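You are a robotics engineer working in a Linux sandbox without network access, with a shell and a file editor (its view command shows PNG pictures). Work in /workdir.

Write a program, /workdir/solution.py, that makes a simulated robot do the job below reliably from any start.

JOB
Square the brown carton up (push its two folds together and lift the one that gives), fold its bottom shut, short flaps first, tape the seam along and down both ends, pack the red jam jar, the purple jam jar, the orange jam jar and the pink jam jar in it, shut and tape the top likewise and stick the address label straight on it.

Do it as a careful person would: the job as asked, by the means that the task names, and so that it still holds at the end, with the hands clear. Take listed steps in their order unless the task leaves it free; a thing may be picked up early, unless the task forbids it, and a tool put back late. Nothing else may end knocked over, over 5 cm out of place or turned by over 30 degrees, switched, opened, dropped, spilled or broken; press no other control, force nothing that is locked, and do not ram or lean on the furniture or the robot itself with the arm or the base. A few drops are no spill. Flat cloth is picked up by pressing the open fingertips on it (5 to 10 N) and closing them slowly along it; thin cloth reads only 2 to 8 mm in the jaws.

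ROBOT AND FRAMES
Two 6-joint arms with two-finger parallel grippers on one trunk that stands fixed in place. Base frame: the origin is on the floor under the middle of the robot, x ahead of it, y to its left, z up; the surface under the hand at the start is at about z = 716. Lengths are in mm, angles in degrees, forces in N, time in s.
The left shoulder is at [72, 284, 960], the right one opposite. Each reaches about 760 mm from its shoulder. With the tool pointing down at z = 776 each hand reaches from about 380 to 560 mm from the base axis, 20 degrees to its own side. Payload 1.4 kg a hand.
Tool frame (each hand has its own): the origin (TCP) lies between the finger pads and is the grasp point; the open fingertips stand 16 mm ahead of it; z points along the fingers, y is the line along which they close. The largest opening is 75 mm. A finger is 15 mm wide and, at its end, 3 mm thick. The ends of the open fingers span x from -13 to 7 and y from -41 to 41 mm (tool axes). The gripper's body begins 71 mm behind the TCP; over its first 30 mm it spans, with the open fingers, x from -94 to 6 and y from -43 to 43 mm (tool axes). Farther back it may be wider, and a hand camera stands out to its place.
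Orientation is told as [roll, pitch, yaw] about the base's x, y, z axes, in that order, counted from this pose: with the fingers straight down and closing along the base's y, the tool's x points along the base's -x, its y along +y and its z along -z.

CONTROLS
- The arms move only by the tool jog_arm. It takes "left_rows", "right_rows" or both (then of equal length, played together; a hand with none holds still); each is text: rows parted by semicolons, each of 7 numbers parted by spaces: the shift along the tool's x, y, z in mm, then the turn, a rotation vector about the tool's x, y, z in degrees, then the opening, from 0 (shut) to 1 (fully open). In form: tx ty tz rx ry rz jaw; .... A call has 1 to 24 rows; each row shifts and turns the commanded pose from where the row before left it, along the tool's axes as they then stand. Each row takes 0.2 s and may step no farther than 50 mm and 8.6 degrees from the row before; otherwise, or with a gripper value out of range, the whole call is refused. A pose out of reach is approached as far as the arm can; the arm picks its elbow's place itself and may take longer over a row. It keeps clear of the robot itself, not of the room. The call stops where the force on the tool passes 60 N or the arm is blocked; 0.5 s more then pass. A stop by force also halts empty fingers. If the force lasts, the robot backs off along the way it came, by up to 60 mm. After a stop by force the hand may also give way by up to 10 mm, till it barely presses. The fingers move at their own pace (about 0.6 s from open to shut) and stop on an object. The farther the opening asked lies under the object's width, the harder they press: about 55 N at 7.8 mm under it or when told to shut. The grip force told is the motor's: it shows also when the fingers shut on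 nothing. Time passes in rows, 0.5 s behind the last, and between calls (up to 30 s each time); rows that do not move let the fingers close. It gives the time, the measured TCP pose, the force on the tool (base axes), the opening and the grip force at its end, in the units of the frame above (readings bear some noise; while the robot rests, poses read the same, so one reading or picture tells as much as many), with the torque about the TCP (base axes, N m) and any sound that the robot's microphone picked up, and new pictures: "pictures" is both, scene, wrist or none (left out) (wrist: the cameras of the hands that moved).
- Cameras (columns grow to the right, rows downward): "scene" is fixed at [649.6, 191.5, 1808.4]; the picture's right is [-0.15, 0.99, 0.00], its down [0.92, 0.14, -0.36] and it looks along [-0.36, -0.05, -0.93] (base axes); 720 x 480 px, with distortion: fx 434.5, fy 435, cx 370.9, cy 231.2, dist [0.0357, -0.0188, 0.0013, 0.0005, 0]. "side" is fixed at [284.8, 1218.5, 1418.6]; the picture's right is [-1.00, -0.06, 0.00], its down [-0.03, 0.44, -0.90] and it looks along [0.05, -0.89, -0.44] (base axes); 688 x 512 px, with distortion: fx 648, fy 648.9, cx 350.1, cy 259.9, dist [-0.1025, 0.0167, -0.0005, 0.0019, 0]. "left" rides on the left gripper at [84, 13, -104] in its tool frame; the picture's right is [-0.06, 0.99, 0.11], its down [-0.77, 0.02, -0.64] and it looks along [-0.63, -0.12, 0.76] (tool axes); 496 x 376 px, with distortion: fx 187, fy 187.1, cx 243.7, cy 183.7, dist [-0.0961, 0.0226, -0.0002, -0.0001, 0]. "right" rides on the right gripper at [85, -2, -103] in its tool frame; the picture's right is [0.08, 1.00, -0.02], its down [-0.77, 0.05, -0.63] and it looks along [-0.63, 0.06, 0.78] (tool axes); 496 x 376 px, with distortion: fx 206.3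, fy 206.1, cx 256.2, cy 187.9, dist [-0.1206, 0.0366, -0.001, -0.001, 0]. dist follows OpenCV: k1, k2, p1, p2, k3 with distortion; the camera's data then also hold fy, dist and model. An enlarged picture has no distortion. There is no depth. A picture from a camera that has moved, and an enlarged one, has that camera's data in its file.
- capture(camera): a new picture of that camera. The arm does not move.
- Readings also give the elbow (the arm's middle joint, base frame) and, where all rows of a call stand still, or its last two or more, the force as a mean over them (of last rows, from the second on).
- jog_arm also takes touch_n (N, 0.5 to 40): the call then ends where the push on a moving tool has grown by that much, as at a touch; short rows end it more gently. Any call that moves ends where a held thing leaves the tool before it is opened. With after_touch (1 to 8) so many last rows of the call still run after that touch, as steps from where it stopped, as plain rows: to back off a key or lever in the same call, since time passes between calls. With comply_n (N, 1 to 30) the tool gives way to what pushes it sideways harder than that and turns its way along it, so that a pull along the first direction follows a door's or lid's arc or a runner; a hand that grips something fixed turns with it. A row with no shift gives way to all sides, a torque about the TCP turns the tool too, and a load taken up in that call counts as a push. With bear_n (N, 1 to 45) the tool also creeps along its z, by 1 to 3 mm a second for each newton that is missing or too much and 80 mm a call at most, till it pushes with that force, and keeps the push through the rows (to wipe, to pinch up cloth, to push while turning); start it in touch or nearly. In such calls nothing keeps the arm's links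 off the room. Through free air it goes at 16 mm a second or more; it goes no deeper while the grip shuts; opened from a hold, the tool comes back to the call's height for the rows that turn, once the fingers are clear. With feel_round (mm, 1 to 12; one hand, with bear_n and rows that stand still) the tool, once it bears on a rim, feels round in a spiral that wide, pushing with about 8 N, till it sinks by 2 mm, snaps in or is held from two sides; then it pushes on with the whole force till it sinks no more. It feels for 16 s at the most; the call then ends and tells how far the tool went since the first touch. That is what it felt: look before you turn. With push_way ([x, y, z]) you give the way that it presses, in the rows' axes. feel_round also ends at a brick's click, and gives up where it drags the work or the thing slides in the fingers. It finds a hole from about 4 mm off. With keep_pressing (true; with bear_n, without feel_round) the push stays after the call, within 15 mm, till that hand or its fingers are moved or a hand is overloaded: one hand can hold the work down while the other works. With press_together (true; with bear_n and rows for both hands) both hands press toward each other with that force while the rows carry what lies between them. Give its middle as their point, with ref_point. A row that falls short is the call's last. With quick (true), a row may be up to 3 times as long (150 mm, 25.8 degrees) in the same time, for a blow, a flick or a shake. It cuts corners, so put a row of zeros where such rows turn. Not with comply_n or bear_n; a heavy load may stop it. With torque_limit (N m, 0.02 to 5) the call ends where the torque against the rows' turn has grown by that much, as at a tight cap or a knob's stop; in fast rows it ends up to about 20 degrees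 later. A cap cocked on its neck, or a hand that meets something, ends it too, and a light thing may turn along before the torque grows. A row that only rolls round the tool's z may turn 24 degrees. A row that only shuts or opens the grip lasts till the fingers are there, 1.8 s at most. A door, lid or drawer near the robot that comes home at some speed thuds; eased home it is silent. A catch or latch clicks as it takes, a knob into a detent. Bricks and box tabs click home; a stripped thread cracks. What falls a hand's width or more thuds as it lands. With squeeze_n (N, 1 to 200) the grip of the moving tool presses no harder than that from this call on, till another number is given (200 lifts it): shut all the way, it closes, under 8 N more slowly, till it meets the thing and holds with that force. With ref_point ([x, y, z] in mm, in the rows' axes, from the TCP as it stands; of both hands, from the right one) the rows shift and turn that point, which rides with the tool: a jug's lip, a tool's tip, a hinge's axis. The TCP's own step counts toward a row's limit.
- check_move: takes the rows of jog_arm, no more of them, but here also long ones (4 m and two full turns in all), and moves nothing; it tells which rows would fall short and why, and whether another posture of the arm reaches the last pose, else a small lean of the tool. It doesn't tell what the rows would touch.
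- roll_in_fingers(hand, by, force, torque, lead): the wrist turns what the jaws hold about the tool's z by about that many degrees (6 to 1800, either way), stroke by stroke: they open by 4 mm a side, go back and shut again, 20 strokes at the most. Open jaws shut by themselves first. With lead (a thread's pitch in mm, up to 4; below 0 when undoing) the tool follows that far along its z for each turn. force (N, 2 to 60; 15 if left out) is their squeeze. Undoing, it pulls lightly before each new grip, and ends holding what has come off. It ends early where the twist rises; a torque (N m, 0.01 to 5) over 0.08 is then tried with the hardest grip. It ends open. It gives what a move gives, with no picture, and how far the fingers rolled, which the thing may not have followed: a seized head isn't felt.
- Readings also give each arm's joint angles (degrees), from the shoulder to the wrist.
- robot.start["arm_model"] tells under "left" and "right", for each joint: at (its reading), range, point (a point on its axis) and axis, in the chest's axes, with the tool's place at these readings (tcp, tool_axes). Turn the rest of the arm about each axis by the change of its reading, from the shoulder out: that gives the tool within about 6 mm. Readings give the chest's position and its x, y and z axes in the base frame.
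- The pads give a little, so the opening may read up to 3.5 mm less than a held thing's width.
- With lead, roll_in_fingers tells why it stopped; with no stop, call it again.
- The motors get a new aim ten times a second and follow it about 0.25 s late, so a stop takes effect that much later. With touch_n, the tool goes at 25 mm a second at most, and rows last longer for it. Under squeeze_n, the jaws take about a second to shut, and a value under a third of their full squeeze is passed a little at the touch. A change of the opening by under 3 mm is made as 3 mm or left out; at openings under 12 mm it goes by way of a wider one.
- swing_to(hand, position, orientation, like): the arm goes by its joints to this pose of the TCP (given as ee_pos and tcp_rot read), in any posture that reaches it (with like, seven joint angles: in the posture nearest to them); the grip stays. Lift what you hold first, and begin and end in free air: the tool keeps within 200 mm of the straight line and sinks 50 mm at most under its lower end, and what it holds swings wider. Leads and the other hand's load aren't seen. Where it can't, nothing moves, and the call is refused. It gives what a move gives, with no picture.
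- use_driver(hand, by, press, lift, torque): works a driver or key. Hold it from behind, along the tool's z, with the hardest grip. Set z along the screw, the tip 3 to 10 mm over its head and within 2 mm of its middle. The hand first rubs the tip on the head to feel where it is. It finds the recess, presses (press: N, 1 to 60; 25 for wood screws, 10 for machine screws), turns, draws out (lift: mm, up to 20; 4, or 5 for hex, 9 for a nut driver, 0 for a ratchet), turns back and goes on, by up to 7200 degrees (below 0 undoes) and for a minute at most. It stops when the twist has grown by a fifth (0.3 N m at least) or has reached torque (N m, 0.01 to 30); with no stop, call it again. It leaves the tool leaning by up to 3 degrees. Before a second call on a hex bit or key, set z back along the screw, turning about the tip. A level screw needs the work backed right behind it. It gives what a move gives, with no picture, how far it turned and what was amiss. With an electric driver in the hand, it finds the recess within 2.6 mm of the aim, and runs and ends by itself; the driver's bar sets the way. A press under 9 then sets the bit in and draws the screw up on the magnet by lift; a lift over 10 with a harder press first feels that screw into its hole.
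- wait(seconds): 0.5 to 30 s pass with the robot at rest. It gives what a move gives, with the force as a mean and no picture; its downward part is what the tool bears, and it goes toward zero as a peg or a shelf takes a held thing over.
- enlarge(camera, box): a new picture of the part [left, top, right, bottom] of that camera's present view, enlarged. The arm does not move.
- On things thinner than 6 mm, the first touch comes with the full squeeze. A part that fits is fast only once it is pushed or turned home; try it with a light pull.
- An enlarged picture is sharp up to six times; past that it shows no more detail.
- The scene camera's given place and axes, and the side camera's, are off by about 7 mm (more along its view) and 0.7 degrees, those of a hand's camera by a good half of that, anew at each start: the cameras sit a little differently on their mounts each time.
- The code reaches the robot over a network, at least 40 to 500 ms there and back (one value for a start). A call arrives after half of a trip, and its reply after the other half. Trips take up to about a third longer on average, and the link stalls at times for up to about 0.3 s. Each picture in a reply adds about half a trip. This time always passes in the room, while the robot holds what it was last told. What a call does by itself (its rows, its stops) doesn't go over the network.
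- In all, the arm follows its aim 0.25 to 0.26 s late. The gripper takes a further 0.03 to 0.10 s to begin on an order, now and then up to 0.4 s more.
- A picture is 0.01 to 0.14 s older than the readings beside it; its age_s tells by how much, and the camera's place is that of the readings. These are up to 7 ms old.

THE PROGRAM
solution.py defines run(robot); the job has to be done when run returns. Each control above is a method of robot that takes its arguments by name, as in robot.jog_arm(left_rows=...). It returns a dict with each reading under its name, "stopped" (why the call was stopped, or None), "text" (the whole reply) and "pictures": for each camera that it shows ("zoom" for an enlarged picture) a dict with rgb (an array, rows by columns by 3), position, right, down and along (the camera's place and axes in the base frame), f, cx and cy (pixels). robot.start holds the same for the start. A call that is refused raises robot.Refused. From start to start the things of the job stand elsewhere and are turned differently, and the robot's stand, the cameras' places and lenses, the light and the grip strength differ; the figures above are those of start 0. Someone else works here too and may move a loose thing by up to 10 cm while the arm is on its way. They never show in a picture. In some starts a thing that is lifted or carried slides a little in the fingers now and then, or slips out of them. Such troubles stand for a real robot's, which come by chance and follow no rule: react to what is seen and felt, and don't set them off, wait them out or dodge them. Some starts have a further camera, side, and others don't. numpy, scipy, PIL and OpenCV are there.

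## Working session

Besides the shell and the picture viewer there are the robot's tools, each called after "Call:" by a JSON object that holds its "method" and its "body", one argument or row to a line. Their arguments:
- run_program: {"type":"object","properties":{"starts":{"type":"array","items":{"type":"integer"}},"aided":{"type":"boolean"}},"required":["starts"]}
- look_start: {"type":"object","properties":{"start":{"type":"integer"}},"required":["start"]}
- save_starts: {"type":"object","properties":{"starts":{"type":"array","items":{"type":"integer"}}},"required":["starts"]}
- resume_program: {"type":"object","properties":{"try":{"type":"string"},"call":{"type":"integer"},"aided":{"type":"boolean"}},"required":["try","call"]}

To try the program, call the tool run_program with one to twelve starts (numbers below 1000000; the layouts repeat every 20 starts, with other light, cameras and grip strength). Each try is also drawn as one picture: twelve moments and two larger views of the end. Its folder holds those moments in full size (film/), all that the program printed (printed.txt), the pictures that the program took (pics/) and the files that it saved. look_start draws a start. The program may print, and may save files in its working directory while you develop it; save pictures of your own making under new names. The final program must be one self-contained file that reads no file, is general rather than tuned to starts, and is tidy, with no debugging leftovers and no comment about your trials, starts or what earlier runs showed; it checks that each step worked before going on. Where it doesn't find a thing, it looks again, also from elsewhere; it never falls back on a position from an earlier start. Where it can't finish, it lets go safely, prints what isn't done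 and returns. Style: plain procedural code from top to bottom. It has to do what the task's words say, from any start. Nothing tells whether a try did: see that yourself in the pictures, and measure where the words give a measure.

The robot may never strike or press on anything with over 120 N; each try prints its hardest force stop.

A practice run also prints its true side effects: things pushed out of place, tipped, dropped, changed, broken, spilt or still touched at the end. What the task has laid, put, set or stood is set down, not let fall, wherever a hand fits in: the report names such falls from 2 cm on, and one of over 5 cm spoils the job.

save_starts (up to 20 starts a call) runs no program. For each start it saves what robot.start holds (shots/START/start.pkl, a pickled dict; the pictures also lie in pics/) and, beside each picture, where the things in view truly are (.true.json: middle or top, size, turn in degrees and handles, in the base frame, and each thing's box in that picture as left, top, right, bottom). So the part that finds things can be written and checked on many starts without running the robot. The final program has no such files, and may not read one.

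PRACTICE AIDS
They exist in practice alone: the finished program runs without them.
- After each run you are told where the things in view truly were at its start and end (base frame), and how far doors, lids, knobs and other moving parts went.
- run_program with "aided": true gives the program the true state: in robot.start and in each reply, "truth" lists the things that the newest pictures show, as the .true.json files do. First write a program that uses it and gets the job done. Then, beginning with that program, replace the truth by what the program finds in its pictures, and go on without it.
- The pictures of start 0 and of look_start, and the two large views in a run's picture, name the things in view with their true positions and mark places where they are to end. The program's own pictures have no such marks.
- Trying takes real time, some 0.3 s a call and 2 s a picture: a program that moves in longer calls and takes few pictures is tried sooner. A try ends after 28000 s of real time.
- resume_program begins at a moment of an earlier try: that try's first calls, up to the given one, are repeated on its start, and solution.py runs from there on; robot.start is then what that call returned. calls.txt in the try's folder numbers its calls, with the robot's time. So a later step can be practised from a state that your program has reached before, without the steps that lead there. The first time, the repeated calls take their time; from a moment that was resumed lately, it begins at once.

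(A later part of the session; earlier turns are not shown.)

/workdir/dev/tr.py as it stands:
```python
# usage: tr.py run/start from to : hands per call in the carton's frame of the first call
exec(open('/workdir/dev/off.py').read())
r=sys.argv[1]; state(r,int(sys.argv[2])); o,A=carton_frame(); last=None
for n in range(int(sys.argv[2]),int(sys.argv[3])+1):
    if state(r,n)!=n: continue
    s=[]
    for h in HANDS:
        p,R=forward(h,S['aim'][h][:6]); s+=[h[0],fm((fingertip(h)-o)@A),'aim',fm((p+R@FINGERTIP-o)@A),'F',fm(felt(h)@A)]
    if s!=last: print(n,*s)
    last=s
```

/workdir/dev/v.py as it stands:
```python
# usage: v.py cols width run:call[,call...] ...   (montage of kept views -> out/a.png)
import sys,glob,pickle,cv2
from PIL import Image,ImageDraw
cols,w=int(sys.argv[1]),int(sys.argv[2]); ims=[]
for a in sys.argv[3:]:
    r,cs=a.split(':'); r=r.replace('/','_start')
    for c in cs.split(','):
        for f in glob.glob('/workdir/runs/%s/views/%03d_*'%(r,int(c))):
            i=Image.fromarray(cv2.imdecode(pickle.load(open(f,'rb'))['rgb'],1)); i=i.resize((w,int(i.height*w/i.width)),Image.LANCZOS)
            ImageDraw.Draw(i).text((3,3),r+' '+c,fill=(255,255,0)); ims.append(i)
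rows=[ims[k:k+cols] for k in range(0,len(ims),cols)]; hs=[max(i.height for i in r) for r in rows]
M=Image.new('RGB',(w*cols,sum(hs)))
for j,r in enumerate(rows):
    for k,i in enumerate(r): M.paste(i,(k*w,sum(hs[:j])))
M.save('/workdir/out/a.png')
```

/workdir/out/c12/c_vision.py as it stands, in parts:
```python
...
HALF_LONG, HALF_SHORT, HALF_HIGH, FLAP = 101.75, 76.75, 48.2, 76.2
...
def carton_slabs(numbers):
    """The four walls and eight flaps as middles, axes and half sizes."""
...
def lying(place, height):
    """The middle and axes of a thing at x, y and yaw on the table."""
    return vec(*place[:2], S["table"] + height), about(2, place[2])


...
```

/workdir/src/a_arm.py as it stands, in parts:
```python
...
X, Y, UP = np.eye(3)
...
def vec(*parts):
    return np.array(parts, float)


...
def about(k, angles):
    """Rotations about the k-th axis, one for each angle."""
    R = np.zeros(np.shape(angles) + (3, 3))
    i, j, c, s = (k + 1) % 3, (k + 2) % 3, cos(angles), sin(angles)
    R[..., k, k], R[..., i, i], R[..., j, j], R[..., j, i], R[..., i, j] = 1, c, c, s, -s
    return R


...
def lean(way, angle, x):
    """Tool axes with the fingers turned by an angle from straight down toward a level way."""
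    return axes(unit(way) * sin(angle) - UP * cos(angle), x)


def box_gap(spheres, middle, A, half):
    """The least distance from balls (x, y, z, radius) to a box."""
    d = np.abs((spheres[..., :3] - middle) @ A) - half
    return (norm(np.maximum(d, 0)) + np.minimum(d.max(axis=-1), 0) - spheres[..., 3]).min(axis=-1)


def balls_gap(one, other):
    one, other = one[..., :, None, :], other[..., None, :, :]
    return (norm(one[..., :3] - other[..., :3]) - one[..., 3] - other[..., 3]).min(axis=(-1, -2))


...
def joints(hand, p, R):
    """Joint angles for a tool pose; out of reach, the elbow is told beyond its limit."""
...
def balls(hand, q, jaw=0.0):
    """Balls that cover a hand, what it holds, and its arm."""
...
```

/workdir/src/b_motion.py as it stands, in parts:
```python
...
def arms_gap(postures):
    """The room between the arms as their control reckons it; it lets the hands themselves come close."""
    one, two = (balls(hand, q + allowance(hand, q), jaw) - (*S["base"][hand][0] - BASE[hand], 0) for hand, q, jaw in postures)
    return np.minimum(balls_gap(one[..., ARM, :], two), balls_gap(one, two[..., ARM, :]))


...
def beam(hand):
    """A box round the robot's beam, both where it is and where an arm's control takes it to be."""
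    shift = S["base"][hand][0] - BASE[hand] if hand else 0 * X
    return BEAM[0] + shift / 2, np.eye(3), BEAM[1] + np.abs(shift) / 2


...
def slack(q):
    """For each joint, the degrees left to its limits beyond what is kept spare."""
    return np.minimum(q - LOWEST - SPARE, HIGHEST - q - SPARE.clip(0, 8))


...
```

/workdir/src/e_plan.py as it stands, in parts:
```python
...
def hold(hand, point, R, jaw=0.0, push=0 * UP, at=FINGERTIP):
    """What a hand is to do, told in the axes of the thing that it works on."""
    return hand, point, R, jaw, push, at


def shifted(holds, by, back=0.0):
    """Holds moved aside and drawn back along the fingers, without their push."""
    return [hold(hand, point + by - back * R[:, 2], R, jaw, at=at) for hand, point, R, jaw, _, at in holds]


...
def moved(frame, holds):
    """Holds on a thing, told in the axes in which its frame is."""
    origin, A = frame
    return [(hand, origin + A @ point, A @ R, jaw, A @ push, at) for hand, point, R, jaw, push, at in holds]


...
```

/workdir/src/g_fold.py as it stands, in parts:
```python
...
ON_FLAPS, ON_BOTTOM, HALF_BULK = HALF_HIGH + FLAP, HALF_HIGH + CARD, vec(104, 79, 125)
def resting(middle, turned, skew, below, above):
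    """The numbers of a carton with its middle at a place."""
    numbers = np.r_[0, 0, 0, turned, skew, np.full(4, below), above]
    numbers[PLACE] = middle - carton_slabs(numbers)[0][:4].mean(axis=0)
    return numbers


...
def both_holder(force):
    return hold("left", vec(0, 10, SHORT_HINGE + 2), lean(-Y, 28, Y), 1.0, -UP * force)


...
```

Call:
{"method": "resume_program", "body": {
  "try": "080_start23",
  "call": 146,
  "aided": true
}}

```text
start 23: the program ran to its end; ended at 1149 s after 918 calls; force stops 0; side effects: jam carton is still touched; jam carton front bottom is still touched; jam carton right bottom is still touched; picture: runs/084_start23/film.png
truly, at the start (base frame, mm): brown carton middle [342.0, 13.0, 728.0], turned -113.0 degrees; jam jar middle [354.0, -365.0, 765.0], turned 19.0 degrees; brown carton inside top [303.0, 30.0, 805.0], turned -113.0 degrees; jam jar middle [258.0, -346.0, 765.0], turned 100.0 degrees; jam jar middle [233.0, -450.0, 765.0], turned -85.0 degrees; jam jar middle [310.0, -450.0, 765.0], turned -69.0 degrees; address label middle [369.0, 368.0, 802.0], turned -103.0 degrees; brown carton left bottom flap middle [276.0, 69.0, 735.0], turned to 0.0 degrees (shut 90.0, open 0.0); brown carton front bottom flap middle [263.0, 47.0, 728.0], turned to 0.0 degrees (shut 90.0, open 0.0); jar tray middle [278.0, -410.0, 733.0], turned -106.0 degrees; brown carton left wall middle [352.0, 36.0, 735.0], turned to 2.0 degrees (shut 90.0, open 0.0); brown carton back bottom flap middle [203.0, -90.0, 737.0], turned to 0.0 degrees (shut 90.0, open 0.0); brown carton back wall middle [282.0, -125.0, 737.0], turned to 178.0 degrees (shut 90.0, open 0.0); brown carton right bottom flap middle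 [196.0, -115.0, 731.0], turned to -0.0 degrees (shut 90.0, open 0.0); brown carton right wall middle [272.0, -148.0, 731.0], turned to 2.0 degrees (shut 90.0, open 0.0); brown carton left top flap middle [427.0, 3.0, 735.0], turned to 0.0 degrees (shut 90.0, open 0.0)
truly, at the end (base frame, mm): brown carton middle [339.0, 16.0, 893.0], turned -1.0 degrees; jam jar middle [354.0, -365.0, 765.0], turned 19.0 degrees; brown carton inside top [341.0, 103.0, 905.0], turned -1.0 degrees; jam jar middle [258.0, -346.0, 765.0], turned 100.0 degrees; jam jar middle [233.0, -450.0, 765.0], turned -85.0 degrees; jam jar middle [310.0, -450.0, 765.0], turned -69.0 degrees; address label middle [369.0, 368.0, 802.0], turned -103.0 degrees; brown carton front bottom flap middle [340.0, 40.0, 976.0], turned to -11.5 degrees (shut 90.0, open 0.0); brown carton front top flap middle [338.0, -16.0, 813.0], turned to -1.0 degrees (shut 90.0, open 0.0); brown carton left wall middle [236.0, 91.0, 865.0], turned to 92.7 degrees (shut 90.0, open 0.0); brown carton left top flap middle [234.0, 61.0, 788.0], turned to -0.5 degrees (shut 90.0, open 0.0); brown carton back wall middle [336.0, 159.0, 837.0], turned to 87.3 degrees (shut 90.0, open 0.0); brown carton back top flap middle [335.0, 123.0, 760.0], turned to 9.3 degrees (shut 90.0, open 0.0); brown carton right bottom flap middle [405.0, 94.0, 891.0], turned to 117.0 degrees (shut 90.0, open 0.0); brown carton left bottom flap middle [270.0, 113.0, 922.0], turned to 63.3 degrees (shut 90.0, open 0.0); brown carton right wall middle [439.0, 85.0, 865.0], turned to 92.7 degrees (shut 90.0, open 0.0)
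truly, parts that move: brown carton left bottom flap turns from 90 (shut) to 0 (open) degrees: 0 at the start, -3.2 to 120.3 on the way, 63.3 at the end; brown carton front bottom flap turns from 90 (shut) to 0 (open) degrees: 0 at the start, -11.5 to 11.2 on the way, -11.5 at the end; brown carton left wall turns from 90 (shut) to 0 (open) degrees: 2 at the start, 2 to 106.7 on the way, 92.7 at the end; brown carton back bottom flap turns from 90 (shut) to 0 (open) degrees: 0 at the start, -78 to 0 on the way, -36.7 at the end; brown carton back wall turns from 90 (shut) to 0 (open) degrees: 178 at the start, 45 to 178 on the way, 87.3 at the end; brown carton right bottom flap turns from 90 (shut) to 0 (open) degrees: -0 at the start, -0.1 to 117 on the way, 117 at the end; brown carton right wall turns from 90 (shut) to 0 (open) degrees: 2 at the start, 2 to 135 on the way, 92.7 at the end; brown carton left top flap turns from 90 (shut) to 0 (open) degrees: 0 at the start, -0.6 to 0 on the way, -0.5 at the end
calls 1064 real 1995
```

```bash
cd /workdir; dev/l 084 0 23 | head -40; dev/l 084 0 23 | grep -v ">>" | grep -v '!!' | tail -22; wc -l runs/084_start23/log.txt
```

```text
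== 23
[150] see 3 (344,34,852) y31 sk89 (0,0,0,0)(-35,-2,0,4) (0.86) sd0.7 ERR (-3,0,2) y0 sk0 (0,_,_,0)(1,-2,0,4)
[154] see 3 (345,34,852) y31 sk89 (0,0,0,0)(-36,-2,0,0) (0.75,0.75) sd0.6 ERR (-1,0,2) y-1 sk-1 (_,0,_,0)(1,-2,0,0)
[159]   fold 25 F4.5 lag 9 (-37,1,0,11) at (1,0,-1) ytrs (1,0,0,0) r(-100,-13,80) l(100,10,99) F(6,0,-3) F(-3,0,-5)
[161]   fold 25 F5.6 lag 9 (-37,1,0,11) at (1,0,-1) ytrs (1,0,0,0) r(-100,-13,80) l(99,10,100) F(7,1,-4) F(-4,0,-5)
[163]   fold 25 F6.6 lag 8 (-37,0,0,11) at (0,0,-2) ytrs (1,0,0,1) r(-101,-13,79) l(98,9,101) F(7,0,-5) F(-5,0,-5)
[165]   fold 25 F7.5 lag 8 (-37,0,0,12) at (0,0,-2) ytrs (1,0,0,0) r(-100,-12,78) l(98,9,101) F(7,0,-5) F(-5,0,-5)
[167]   fold 60 F8.4 lag -7 (-37,0,0,72) at (1,-1,-2) ytrs (1,0,0,0) r(-78,-12,58) l(100,10,101) F(5,0,-7) F(-2,0,-5)
[169]   fold 100 F6.9 lag -18 (-37,0,0,120) at (1,-1,-2) ytrs (1,0,0,0) r(-62,-13,26) l(102,11,101) F(1,0,-5) F(0,1,-5)
[171] @ near (347,34,850) y32 sk90 (_,_,2,0)(-37,0,0,90) L(468,31,223) F(0,0,-5) g3 R(326,-85,172) F(1,0,-4) g0
[174]   fold 25 F1.9 lag 18 (-37,11,0,92) at (0,-1,-2) ytrs (1,0,0,0) l(92,10,105) r(-80,-13,48) F(-4,1,0) F(2,1,-4)
[176]   fold 25 F4.0 lag 12 (-37,16,0,92) at (0,-1,-2) ytrs (1,0,0,1) l(87,10,103) r(-79,-13,49) F(-4,0,-2) F(4,1,-4)
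[178]   fold 25 F5.4 lag 2 (-37,24,0,90) at (1,0,-2) ytrs (1,0,0,1) l(80,10,100) r(-76,-13,51) F(-4,0,-3) F(4,1,-3)
[180]   fold 60 F5.6 lag -6 (-37,67,0,88) at (1,0,-2) ytrs (2,0,0,1) l(52,11,73) r(-76,-12,51) F(-3,1,-2) F(1,0,-3)
[182]   fold 90 F4.2 lag 1 (-37,89,0,90) at (0,1,-2) ytrs (2,0,0,1) l(48,12,53) r(-77,-13,50) F(-1,0,-4) F(-1,0,-3)
[183] see 1 (344,35,852) y33 sk91 (0,0,0,0)(-35,92,0,92) (0.96) sd1.5 ERR (-2,0,2) y0 sk0 (-1,_,_,0)(2,4,0,2)
[187] @ short (346,35,850) y32 sk91 (1,0,_,_)(-37,95,0,96) L(386,-15,168) F(-1,-1,-5) g75 R(291,-105,284) F(0,0,0) g0
[189] see 2 (345,35,852) y32 sk91 (0,0,0,0)(-36,93,-1,94) (0.89) sd0.8 ERR (-1,0,2) y-1 sk0 (-1,0,_,_)(0,-2,-1,-2)
[189] off (-10,-2,2)
[193]   fold 20 F4.1 lag 9 (-37,100,9,98) at (2,3,-2) ytrs (1,0,0,1) r(-4,-71,99) l(9,12,43) F(1,5,-2) F(-1,-2,-4)
[195]   fold 20 F5.1 lag 8 (-37,101,10,99) at (2,3,-2) ytrs (1,0,0,1) r(-4,-71,99) l(9,12,42) F(0,5,-2) F(-1,-3,-4)
[197]   fold 20 F5.9 lag 8 (-37,102,10,99) at (2,4,-2) ytrs (1,0,0,1) r(-3,-70,99) l(9,11,42) F(0,6,-3) F(-1,-4,-4)
[199]   fold 20 F6.7 lag 6 (-37,102,11,99) at (2,4,-2) ytrs (1,0,0,1) r(-4,-69,98) l(9,11,42) F(0,6,-3) F(-1,-4,-4)
[201]   fold 48 F7.3 lag 16 (-37,106,10,102) at (1,16,-3) ytrs (1,-1,0,2) r(-2,-72,82) l(9,10,37) F(1,7,-6) F(-1,-3,-4)
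[203]   fold 48 F10.4 lag 10 (-37,106,8,102) at (1,17,-3) ytrs (1,-1,0,2) r(-2,-75,73) l(9,8,38) F(0,7,-6) F(-1,-5,-4)
[205]   fold 48 F12.0 lag 8 (-37,106,8,101) at (1,17,-3) ytrs (1,-1,0,2) r(-2,-74,73) l(8,5,38) F(1,8,-7) F(-1,-5,-4)
[207]   fold 48 F12.0 lag 8 (-37,106,8,101) at (1,17,-3) ytrs (1,-1,0,2) r(-2,-74,73) l(8,5,38) F(1,8,-7) F(-1,-5,-4)
[210] @ out (322,75,841) y31 t70 r0 sk92 (_,_,-1,0)(-37,62,1,64) L(312,89,219) F(1,-2,-1) g0 R(387,-71,138) F(0,1,-1) g0
[212]   fold 20 F12.0 lag -20 (-37,62,0,64) at (-2,85,15) ytrs (-16,-20,0,3) l(12,-21,68) r(-13,-92,-9) F(0,0,-1) F(0,1,-1)
[214]   fold 55 F10.0 lag -11 (-37,71,0,64) at (-5,58,10) ytrs (-19,-7,0,2) l(3,-4,38) r(1,-88,-14) F(1,0,-1) F(0,0,0)
[216]   fold 88 F7.6 lag -27 (-37,87,0,64) at (-1,44,10) ytrs (-15,-4,0,2) l(-6,-1,15) r(-6,-90,-17) F(0,0,-3) F(0,0,0)
[219] see 1 (310,153,852) y11 sk88 (0,0,0,0)(90,90,90,90) (0.44,0.65) sd0.9 ERR (-16,43,8) y0 t16 r0 sk-4 (-4,_,1,0)(127,-24,_,26)
[219]    ~lean r 14
[219]    !! HANDS 13 / 19 -13
[220]    ~lean r 16
[220]    !! ARMS 12 / 13 -16
[221]    >> right hand out of reach, approached as far as the arm can: row 7 (row 7: the arm would meet the other arm; short by 2.0 mm and 4.0 degrees)
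[221]    !! ARMS 5 / 6 -16
[222]    >> right hand out of reach, approached as far as the arm can: row 1 (row 1: the arm would meet the other arm; short by 3.0 mm and 5.0 degrees)
[222]    !! ARMS 5 / 6 -16
[180]   fold 60 F5.6 lag -6 (-37,67,0,88) at (1,0,-2) ytrs (2,0,0,1) l(52,11,73) r(-76,-12,51) F(-3,1,-2) F(1,0,-3)
[182]   fold 90 F4.2 lag 1 (-37,89,0,90) at (0,1,-2) ytrs (2,0,0,1) l(48,12,53) r(-77,-13,50) F(-1,0,-4) F(-1,0,-3)
[183] see 1 (344,35,852) y33 sk91 (0,0,0,0)(-35,92,0,92) (0.96) sd1.5 ERR (-2,0,2) y0 sk0 (-1,_,_,0)(2,4,0,2)
[187] @ short (346,35,850) y32 sk91 (1,0,_,_)(-37,95,0,96) L(386,-15,168) F(-1,-1,-5) g75 R(291,-105,284) F(0,0,0) g0
[189] see 2 (345,35,852) y32 sk91 (0,0,0,0)(-36,93,-1,94) (0.89) sd0.8 ERR (-1,0,2) y-1 sk0 (-1,0,_,_)(0,-2,-1,-2)
[189] off (-10,-2,2)
[193]   fold 20 F4.1 lag 9 (-37,100,9,98) at (2,3,-2) ytrs (1,0,0,1) r(-4,-71,99) l(9,12,43) F(1,5,-2) F(-1,-2,-4)
[195]   fold 20 F5.1 lag 8 (-37,101,10,99) at (2,3,-2) ytrs (1,0,0,1) r(-4,-71,99) l(9,12,42) F(0,5,-2) F(-1,-3,-4)
[197]   fold 20 F5.9 lag 8 (-37,102,10,99) at (2,4,-2) ytrs (1,0,0,1) r(-3,-70,99) l(9,11,42) F(0,6,-3) F(-1,-4,-4)
[199]   fold 20 F6.7 lag 6 (-37,102,11,99) at (2,4,-2) ytrs (1,0,0,1) r(-4,-69,98) l(9,11,42) F(0,6,-3) F(-1,-4,-4)
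[201]   fold 48 F7.3 lag 16 (-37,106,10,102) at (1,16,-3) ytrs (1,-1,0,2) r(-2,-72,82) l(9,10,37) F(1,7,-6) F(-1,-3,-4)
[203]   fold 48 F10.4 lag 10 (-37,106,8,102) at (1,17,-3) ytrs (1,-1,0,2) r(-2,-75,73) l(9,8,38) F(0,7,-6) F(-1,-5,-4)
[205]   fold 48 F12.0 lag 8 (-37,106,8,101) at (1,17,-3) ytrs (1,-1,0,2) r(-2,-74,73) l(8,5,38) F(1,8,-7) F(-1,-5,-4)
[207]   fold 48 F12.0 lag 8 (-37,106,8,101) at (1,17,-3) ytrs (1,-1,0,2) r(-2,-74,73) l(8,5,38) F(1,8,-7) F(-1,-5,-4)
[210] @ out (322,75,841) y31 t70 r0 sk92 (_,_,-1,0)(-37,62,1,64) L(312,89,219) F(1,-2,-1) g0 R(387,-71,138) F(0,1,-1) g0
[212]   fold 20 F12.0 lag -20 (-37,62,0,64) at (-2,85,15) ytrs (-16,-20,0,3) l(12,-21,68) r(-13,-92,-9) F(0,0,-1) F(0,1,-1)
[214]   fold 55 F10.0 lag -11 (-37,71,0,64) at (-5,58,10) ytrs (-19,-7,0,2) l(3,-4,38) r(1,-88,-14) F(1,0,-1) F(0,0,0)
[216]   fold 88 F7.6 lag -27 (-37,87,0,64) at (-1,44,10) ytrs (-15,-4,0,2) l(-6,-1,15) r(-6,-90,-17) F(0,0,-3) F(0,0,0)
[219] see 1 (310,153,852) y11 sk88 (0,0,0,0)(90,90,90,90) (0.44,0.65) sd0.9 ERR (-16,43,8) y0 t16 r0 sk-4 (-4,_,1,0)(127,-24,_,26)
[219]    ~lean r 14
[220]    ~lean r 16
[1064] TROUBLE row 1 (row 1: the arm would meet the other arm; short by 15.0 mm and 5.0 degrees) part4:2359 fold_long_flaps:1616 reach:1134 swing:470 follow:442 play:261
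1723 runs/084_start23/log.txt
```

```bash
cd /workdir && python3 dev/tr.py 084/23 154 169; python3 dev/tr.py 084/23 190 201; ls runs/084_start23/views | head -30 | tr '\n' ' '; python3 dev/v.py 3 520 084/23:159,193,203
```

```text
154 l (100,14,158) aim (100,12,157) F (0,0,-0) r (-138,-15,161) aim (-136,-14,159) F (4,0,-2)
155 l (102,12,159) aim (102,10,157) F (-0,0,-0) r (-137,-14,161) aim (-135,-14,159) F (4,0,-2)
156 l (101,11,101) aim (102,10,102) F (0,0,0) r (-136,-15,106) aim (-135,-14,104) F (5,0,-3)
157 l (101,11,100) aim (102,10,102) F (-0,0,1) r (-136,-15,106) aim (-135,-14,104) F (5,0,-3)
158 l (100,11,99) aim (74,26,75) F (-3,0,-5) r (-99,-15,79) aim (-84,-14,90) F (6,0,-3)
160 l (100,12,99) aim (69,26,75) F (-4,0,-5) r (-99,-15,79) aim (-86,-14,87) F (7,1,-4)
162 l (98,11,99) aim (64,26,75) F (-5,0,-5) r (-100,-15,77) aim (-87,-14,84) F (7,0,-5)
164 l (98,11,99) aim (60,26,75) F (-5,0,-5) r (-100,-14,76) aim (-88,-15,82) F (7,0,-5)
166 l (100,10,99) aim (80,25,75) F (-2,0,-5) r (-77,-15,56) aim (-82,-17,42) F (5,0,-7)
168 l (102,12,99) aim (96,27,76) F (-0,1,-5) r (-61,-15,24) aim (-77,-19,7) F (1,-0,-5)
190 l (10,12,44) aim (-2,29,23) F (-1,0,-5) r (-2,-113,155) aim (-0,-110,153) F (1,1,-1)
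191 l (10,12,44) aim (-2,29,23) F (-1,0,-5) r (-2,-107,110) aim (0,-105,108) F (1,1,-1)
192 l (11,15,41) aim (4,12,30) F (-1,-2,-4) r (-1,-68,97) aim (-4,-52,97) F (1,5,-2)
194 l (11,15,40) aim (4,7,32) F (-1,-3,-4) r (-1,-67,97) aim (-5,-50,95) F (0,5,-2)
196 l (11,15,40) aim (3,2,35) F (-1,-4,-4) r (-1,-67,97) aim (-6,-49,93) F (0,6,-3)
198 l (11,15,39) aim (3,-2,37) F (-1,-4,-4) r (-2,-66,96) aim (-7,-47,92) F (0,6,-3)
200 l (10,26,34) aim (3,13,29) F (-1,-3,-4) r (1,-56,79) aim (-8,-33,69) F (1,7,-6)
148_scene.pkl 149_left.pkl 150_right.pkl 152_scene.pkl 153_left.pkl 154_right.pkl 159_scene.pkl 161_scene.pkl 163_scene.pkl 165_scene.pkl 167_scene.pkl 169_scene.pkl 171_scene.pkl 174_scene.pkl 176_scene.pkl 178_scene.pkl 180_scene.pkl 182_scene.pkl 183_scene.pkl 185_scene.pkl 186_left.pkl 187_right.pkl 188_scene.pkl 189_right.pkl 193_scene.pkl 195_scene.pkl 197_scene.pkl 199_scene.pkl 201_scene.pkl 203_scene.pkl 
```

View /workdir/out/a.png

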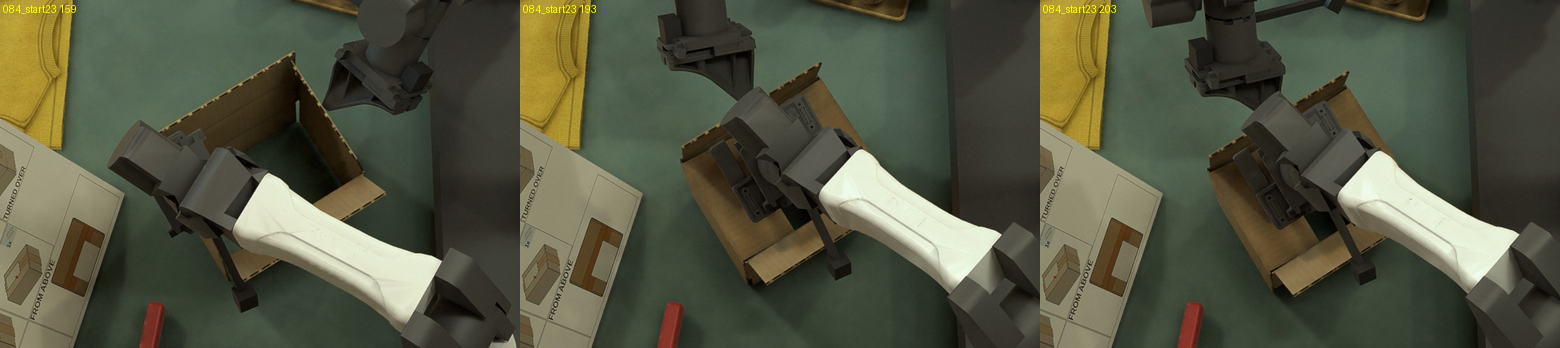

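```bash
cd /workdir && cat > /tmp/a.txt <<'E'
def right_bender(angle, jaw, force=0.0, s=62):
    A = about(0, -angle)
    return hold("right", vec(-76, -HALF_SHORT, HALF_HIGH) + 56 * A[:, 2], A @ lean(X, s, -X), jaw, -UP * force, at=0*X)
for s_ in (50,62,72):
 for pl in ((420,-40,28),(380,-50,36),(420,120,32)):
  for H in (ON_FLAPS,ON_BOTTOM):
    o=[]
    for a in (-35,0,45,62):
      hs=[right_bender(a,0.3,0,s_)]; hs=shifted(hs,0,55) if a<1 else hs
      fr=lying(vec(*pl),H); h,pt,R,j,_,at=moved(fr,hs)[0]; q=joints(h,pt-R@at,R); B=balls(h,q,j)
      o+=['| sl%.0f:%d bm%.0f'%(slack(q).min(),slack(q).argmin()+1,box_gap(B,*beam(h)))]
      if a==45:
        _,pt,R,j2,_,at=moved(fr,[both_holder(0)])[0]; q2=joints('left',pt-R@at,R); o+=['h%.0f a%.0f'%(balls_gap(B,balls('left',q2,1)),arms_gap([(h,q,j),('left',q2,1)]))]
      if a==62:
        sl=carton_slabs(resting(fr[0],(pl[2],90,0),90,0,vec(0,90,62,90))); o+=['lf%.0f'%box_gap(B,*[x[8] for x in sl])]
    print(s_,pl,int(H),*o)
E
python3 dev/dry2.py "$(cat /tmp/a.txt)" "[4]"
```

```text
50 (420, -40, 28) 124 | sl29:5 bm72 | sl35:3 bm69 | sl32:3 bm61 h1 a40 | sl20:5 bm50 lf-19
50 (420, -40, 28) 51 | sl27:3 bm56 | sl21:3 bm37 | sl25:3 bm47 h1 a40 | sl20:5 bm20 lf-19
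50 (380, -50, 36) 124 | sl22:5 bm72 | sl32:3 bm66 | sl20:3 bm46 h1 a48 | sl16:3 bm32 lf-19
50 (380, -50, 36) 51 | sl22:5 bm51 | sl17:3 bm27 | sl12:3 bm27 h1 a47 | sl13:3 bm-5 lf-19
50 (420, 120, 32) 124 | sl43:3 bm73 | sl53:3 bm73 | sl28:5 bm67 h1 a39 | sl15:5 bm58 lf-19
50 (420, 120, 32) 51 | sl33:3 bm72 | sl41:3 bm49 | sl28:5 bm56 h1 a39 | sl15:5 bm20 lf-19
62 (420, -40, 28) 124 | sl21:3 bm58 | sl19:3 bm55 | sl19:3 bm63 h13 a80 | sl17:3 bm58 lf-9
62 (420, -40, 28) 51 | sl11:3 bm41 | sl6:3 bm26 | sl13:3 bm40 h13 a80 | sl10:4 bm-6 lf-9
62 (380, -50, 36) 124 | sl19:5 bm53 | sl17:3 bm48 | sl8:3 bm47 h13 a78 | sl5:3 bm41 lf-9
62 (380, -50, 36) 51 | sl16:3 bm34 | sl3:3 bm15 | sl2:3 bm26 h13 a78 | sl-4:4 bm-17 lf-9
62 (420, 120, 32) 124 | sl27:3 bm71 | sl36:3 bm64 | sl32:5 bm69 h13 a75 | sl22:5 bm62 lf-9
62 (420, 120, 32) 51 | sl19:3 bm57 | sl26:3 bm40 | sl32:5 bm43 h13 a75 | sl22:5 bm1 lf-9
72 (420, -40, 28) 124 | sl8:3 bm39 | sl7:3 bm35 | sl9:3 bm73 h23 a103 | sl9:3 bm43 lf1
72 (420, -40, 28) 51 | sl-0:3 bm35 | sl-5:3 bm29 | sl2:4 bm11 h23 a103 | sl-13:4 bm-29 lf1
72 (380, -50, 36) 124 | sl11:3 bm30 | sl5:3 bm25 | sl-0:3 bm58 h23 a93 | sl-3:3 bm42 lf1
72 (380, -50, 36) 51 | sl3:3 bm25 | sl-8:3 bm17 | sl-9:4 bm8 h23 a93 | sl-29:4 bm-31 lf1
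72 (420, 120, 32) 124 | sl17:3 bm53 | sl24:3 bm48 | sl37:5 bm69 h23 a104 | sl29:4 bm46 lf1
72 (420, 120, 32) 51 | sl11:3 bm49 | sl16:3 bm42 | sl25:4 bm16 h23 a104 | sl15:4 bm-26 lf1
4 0s
```

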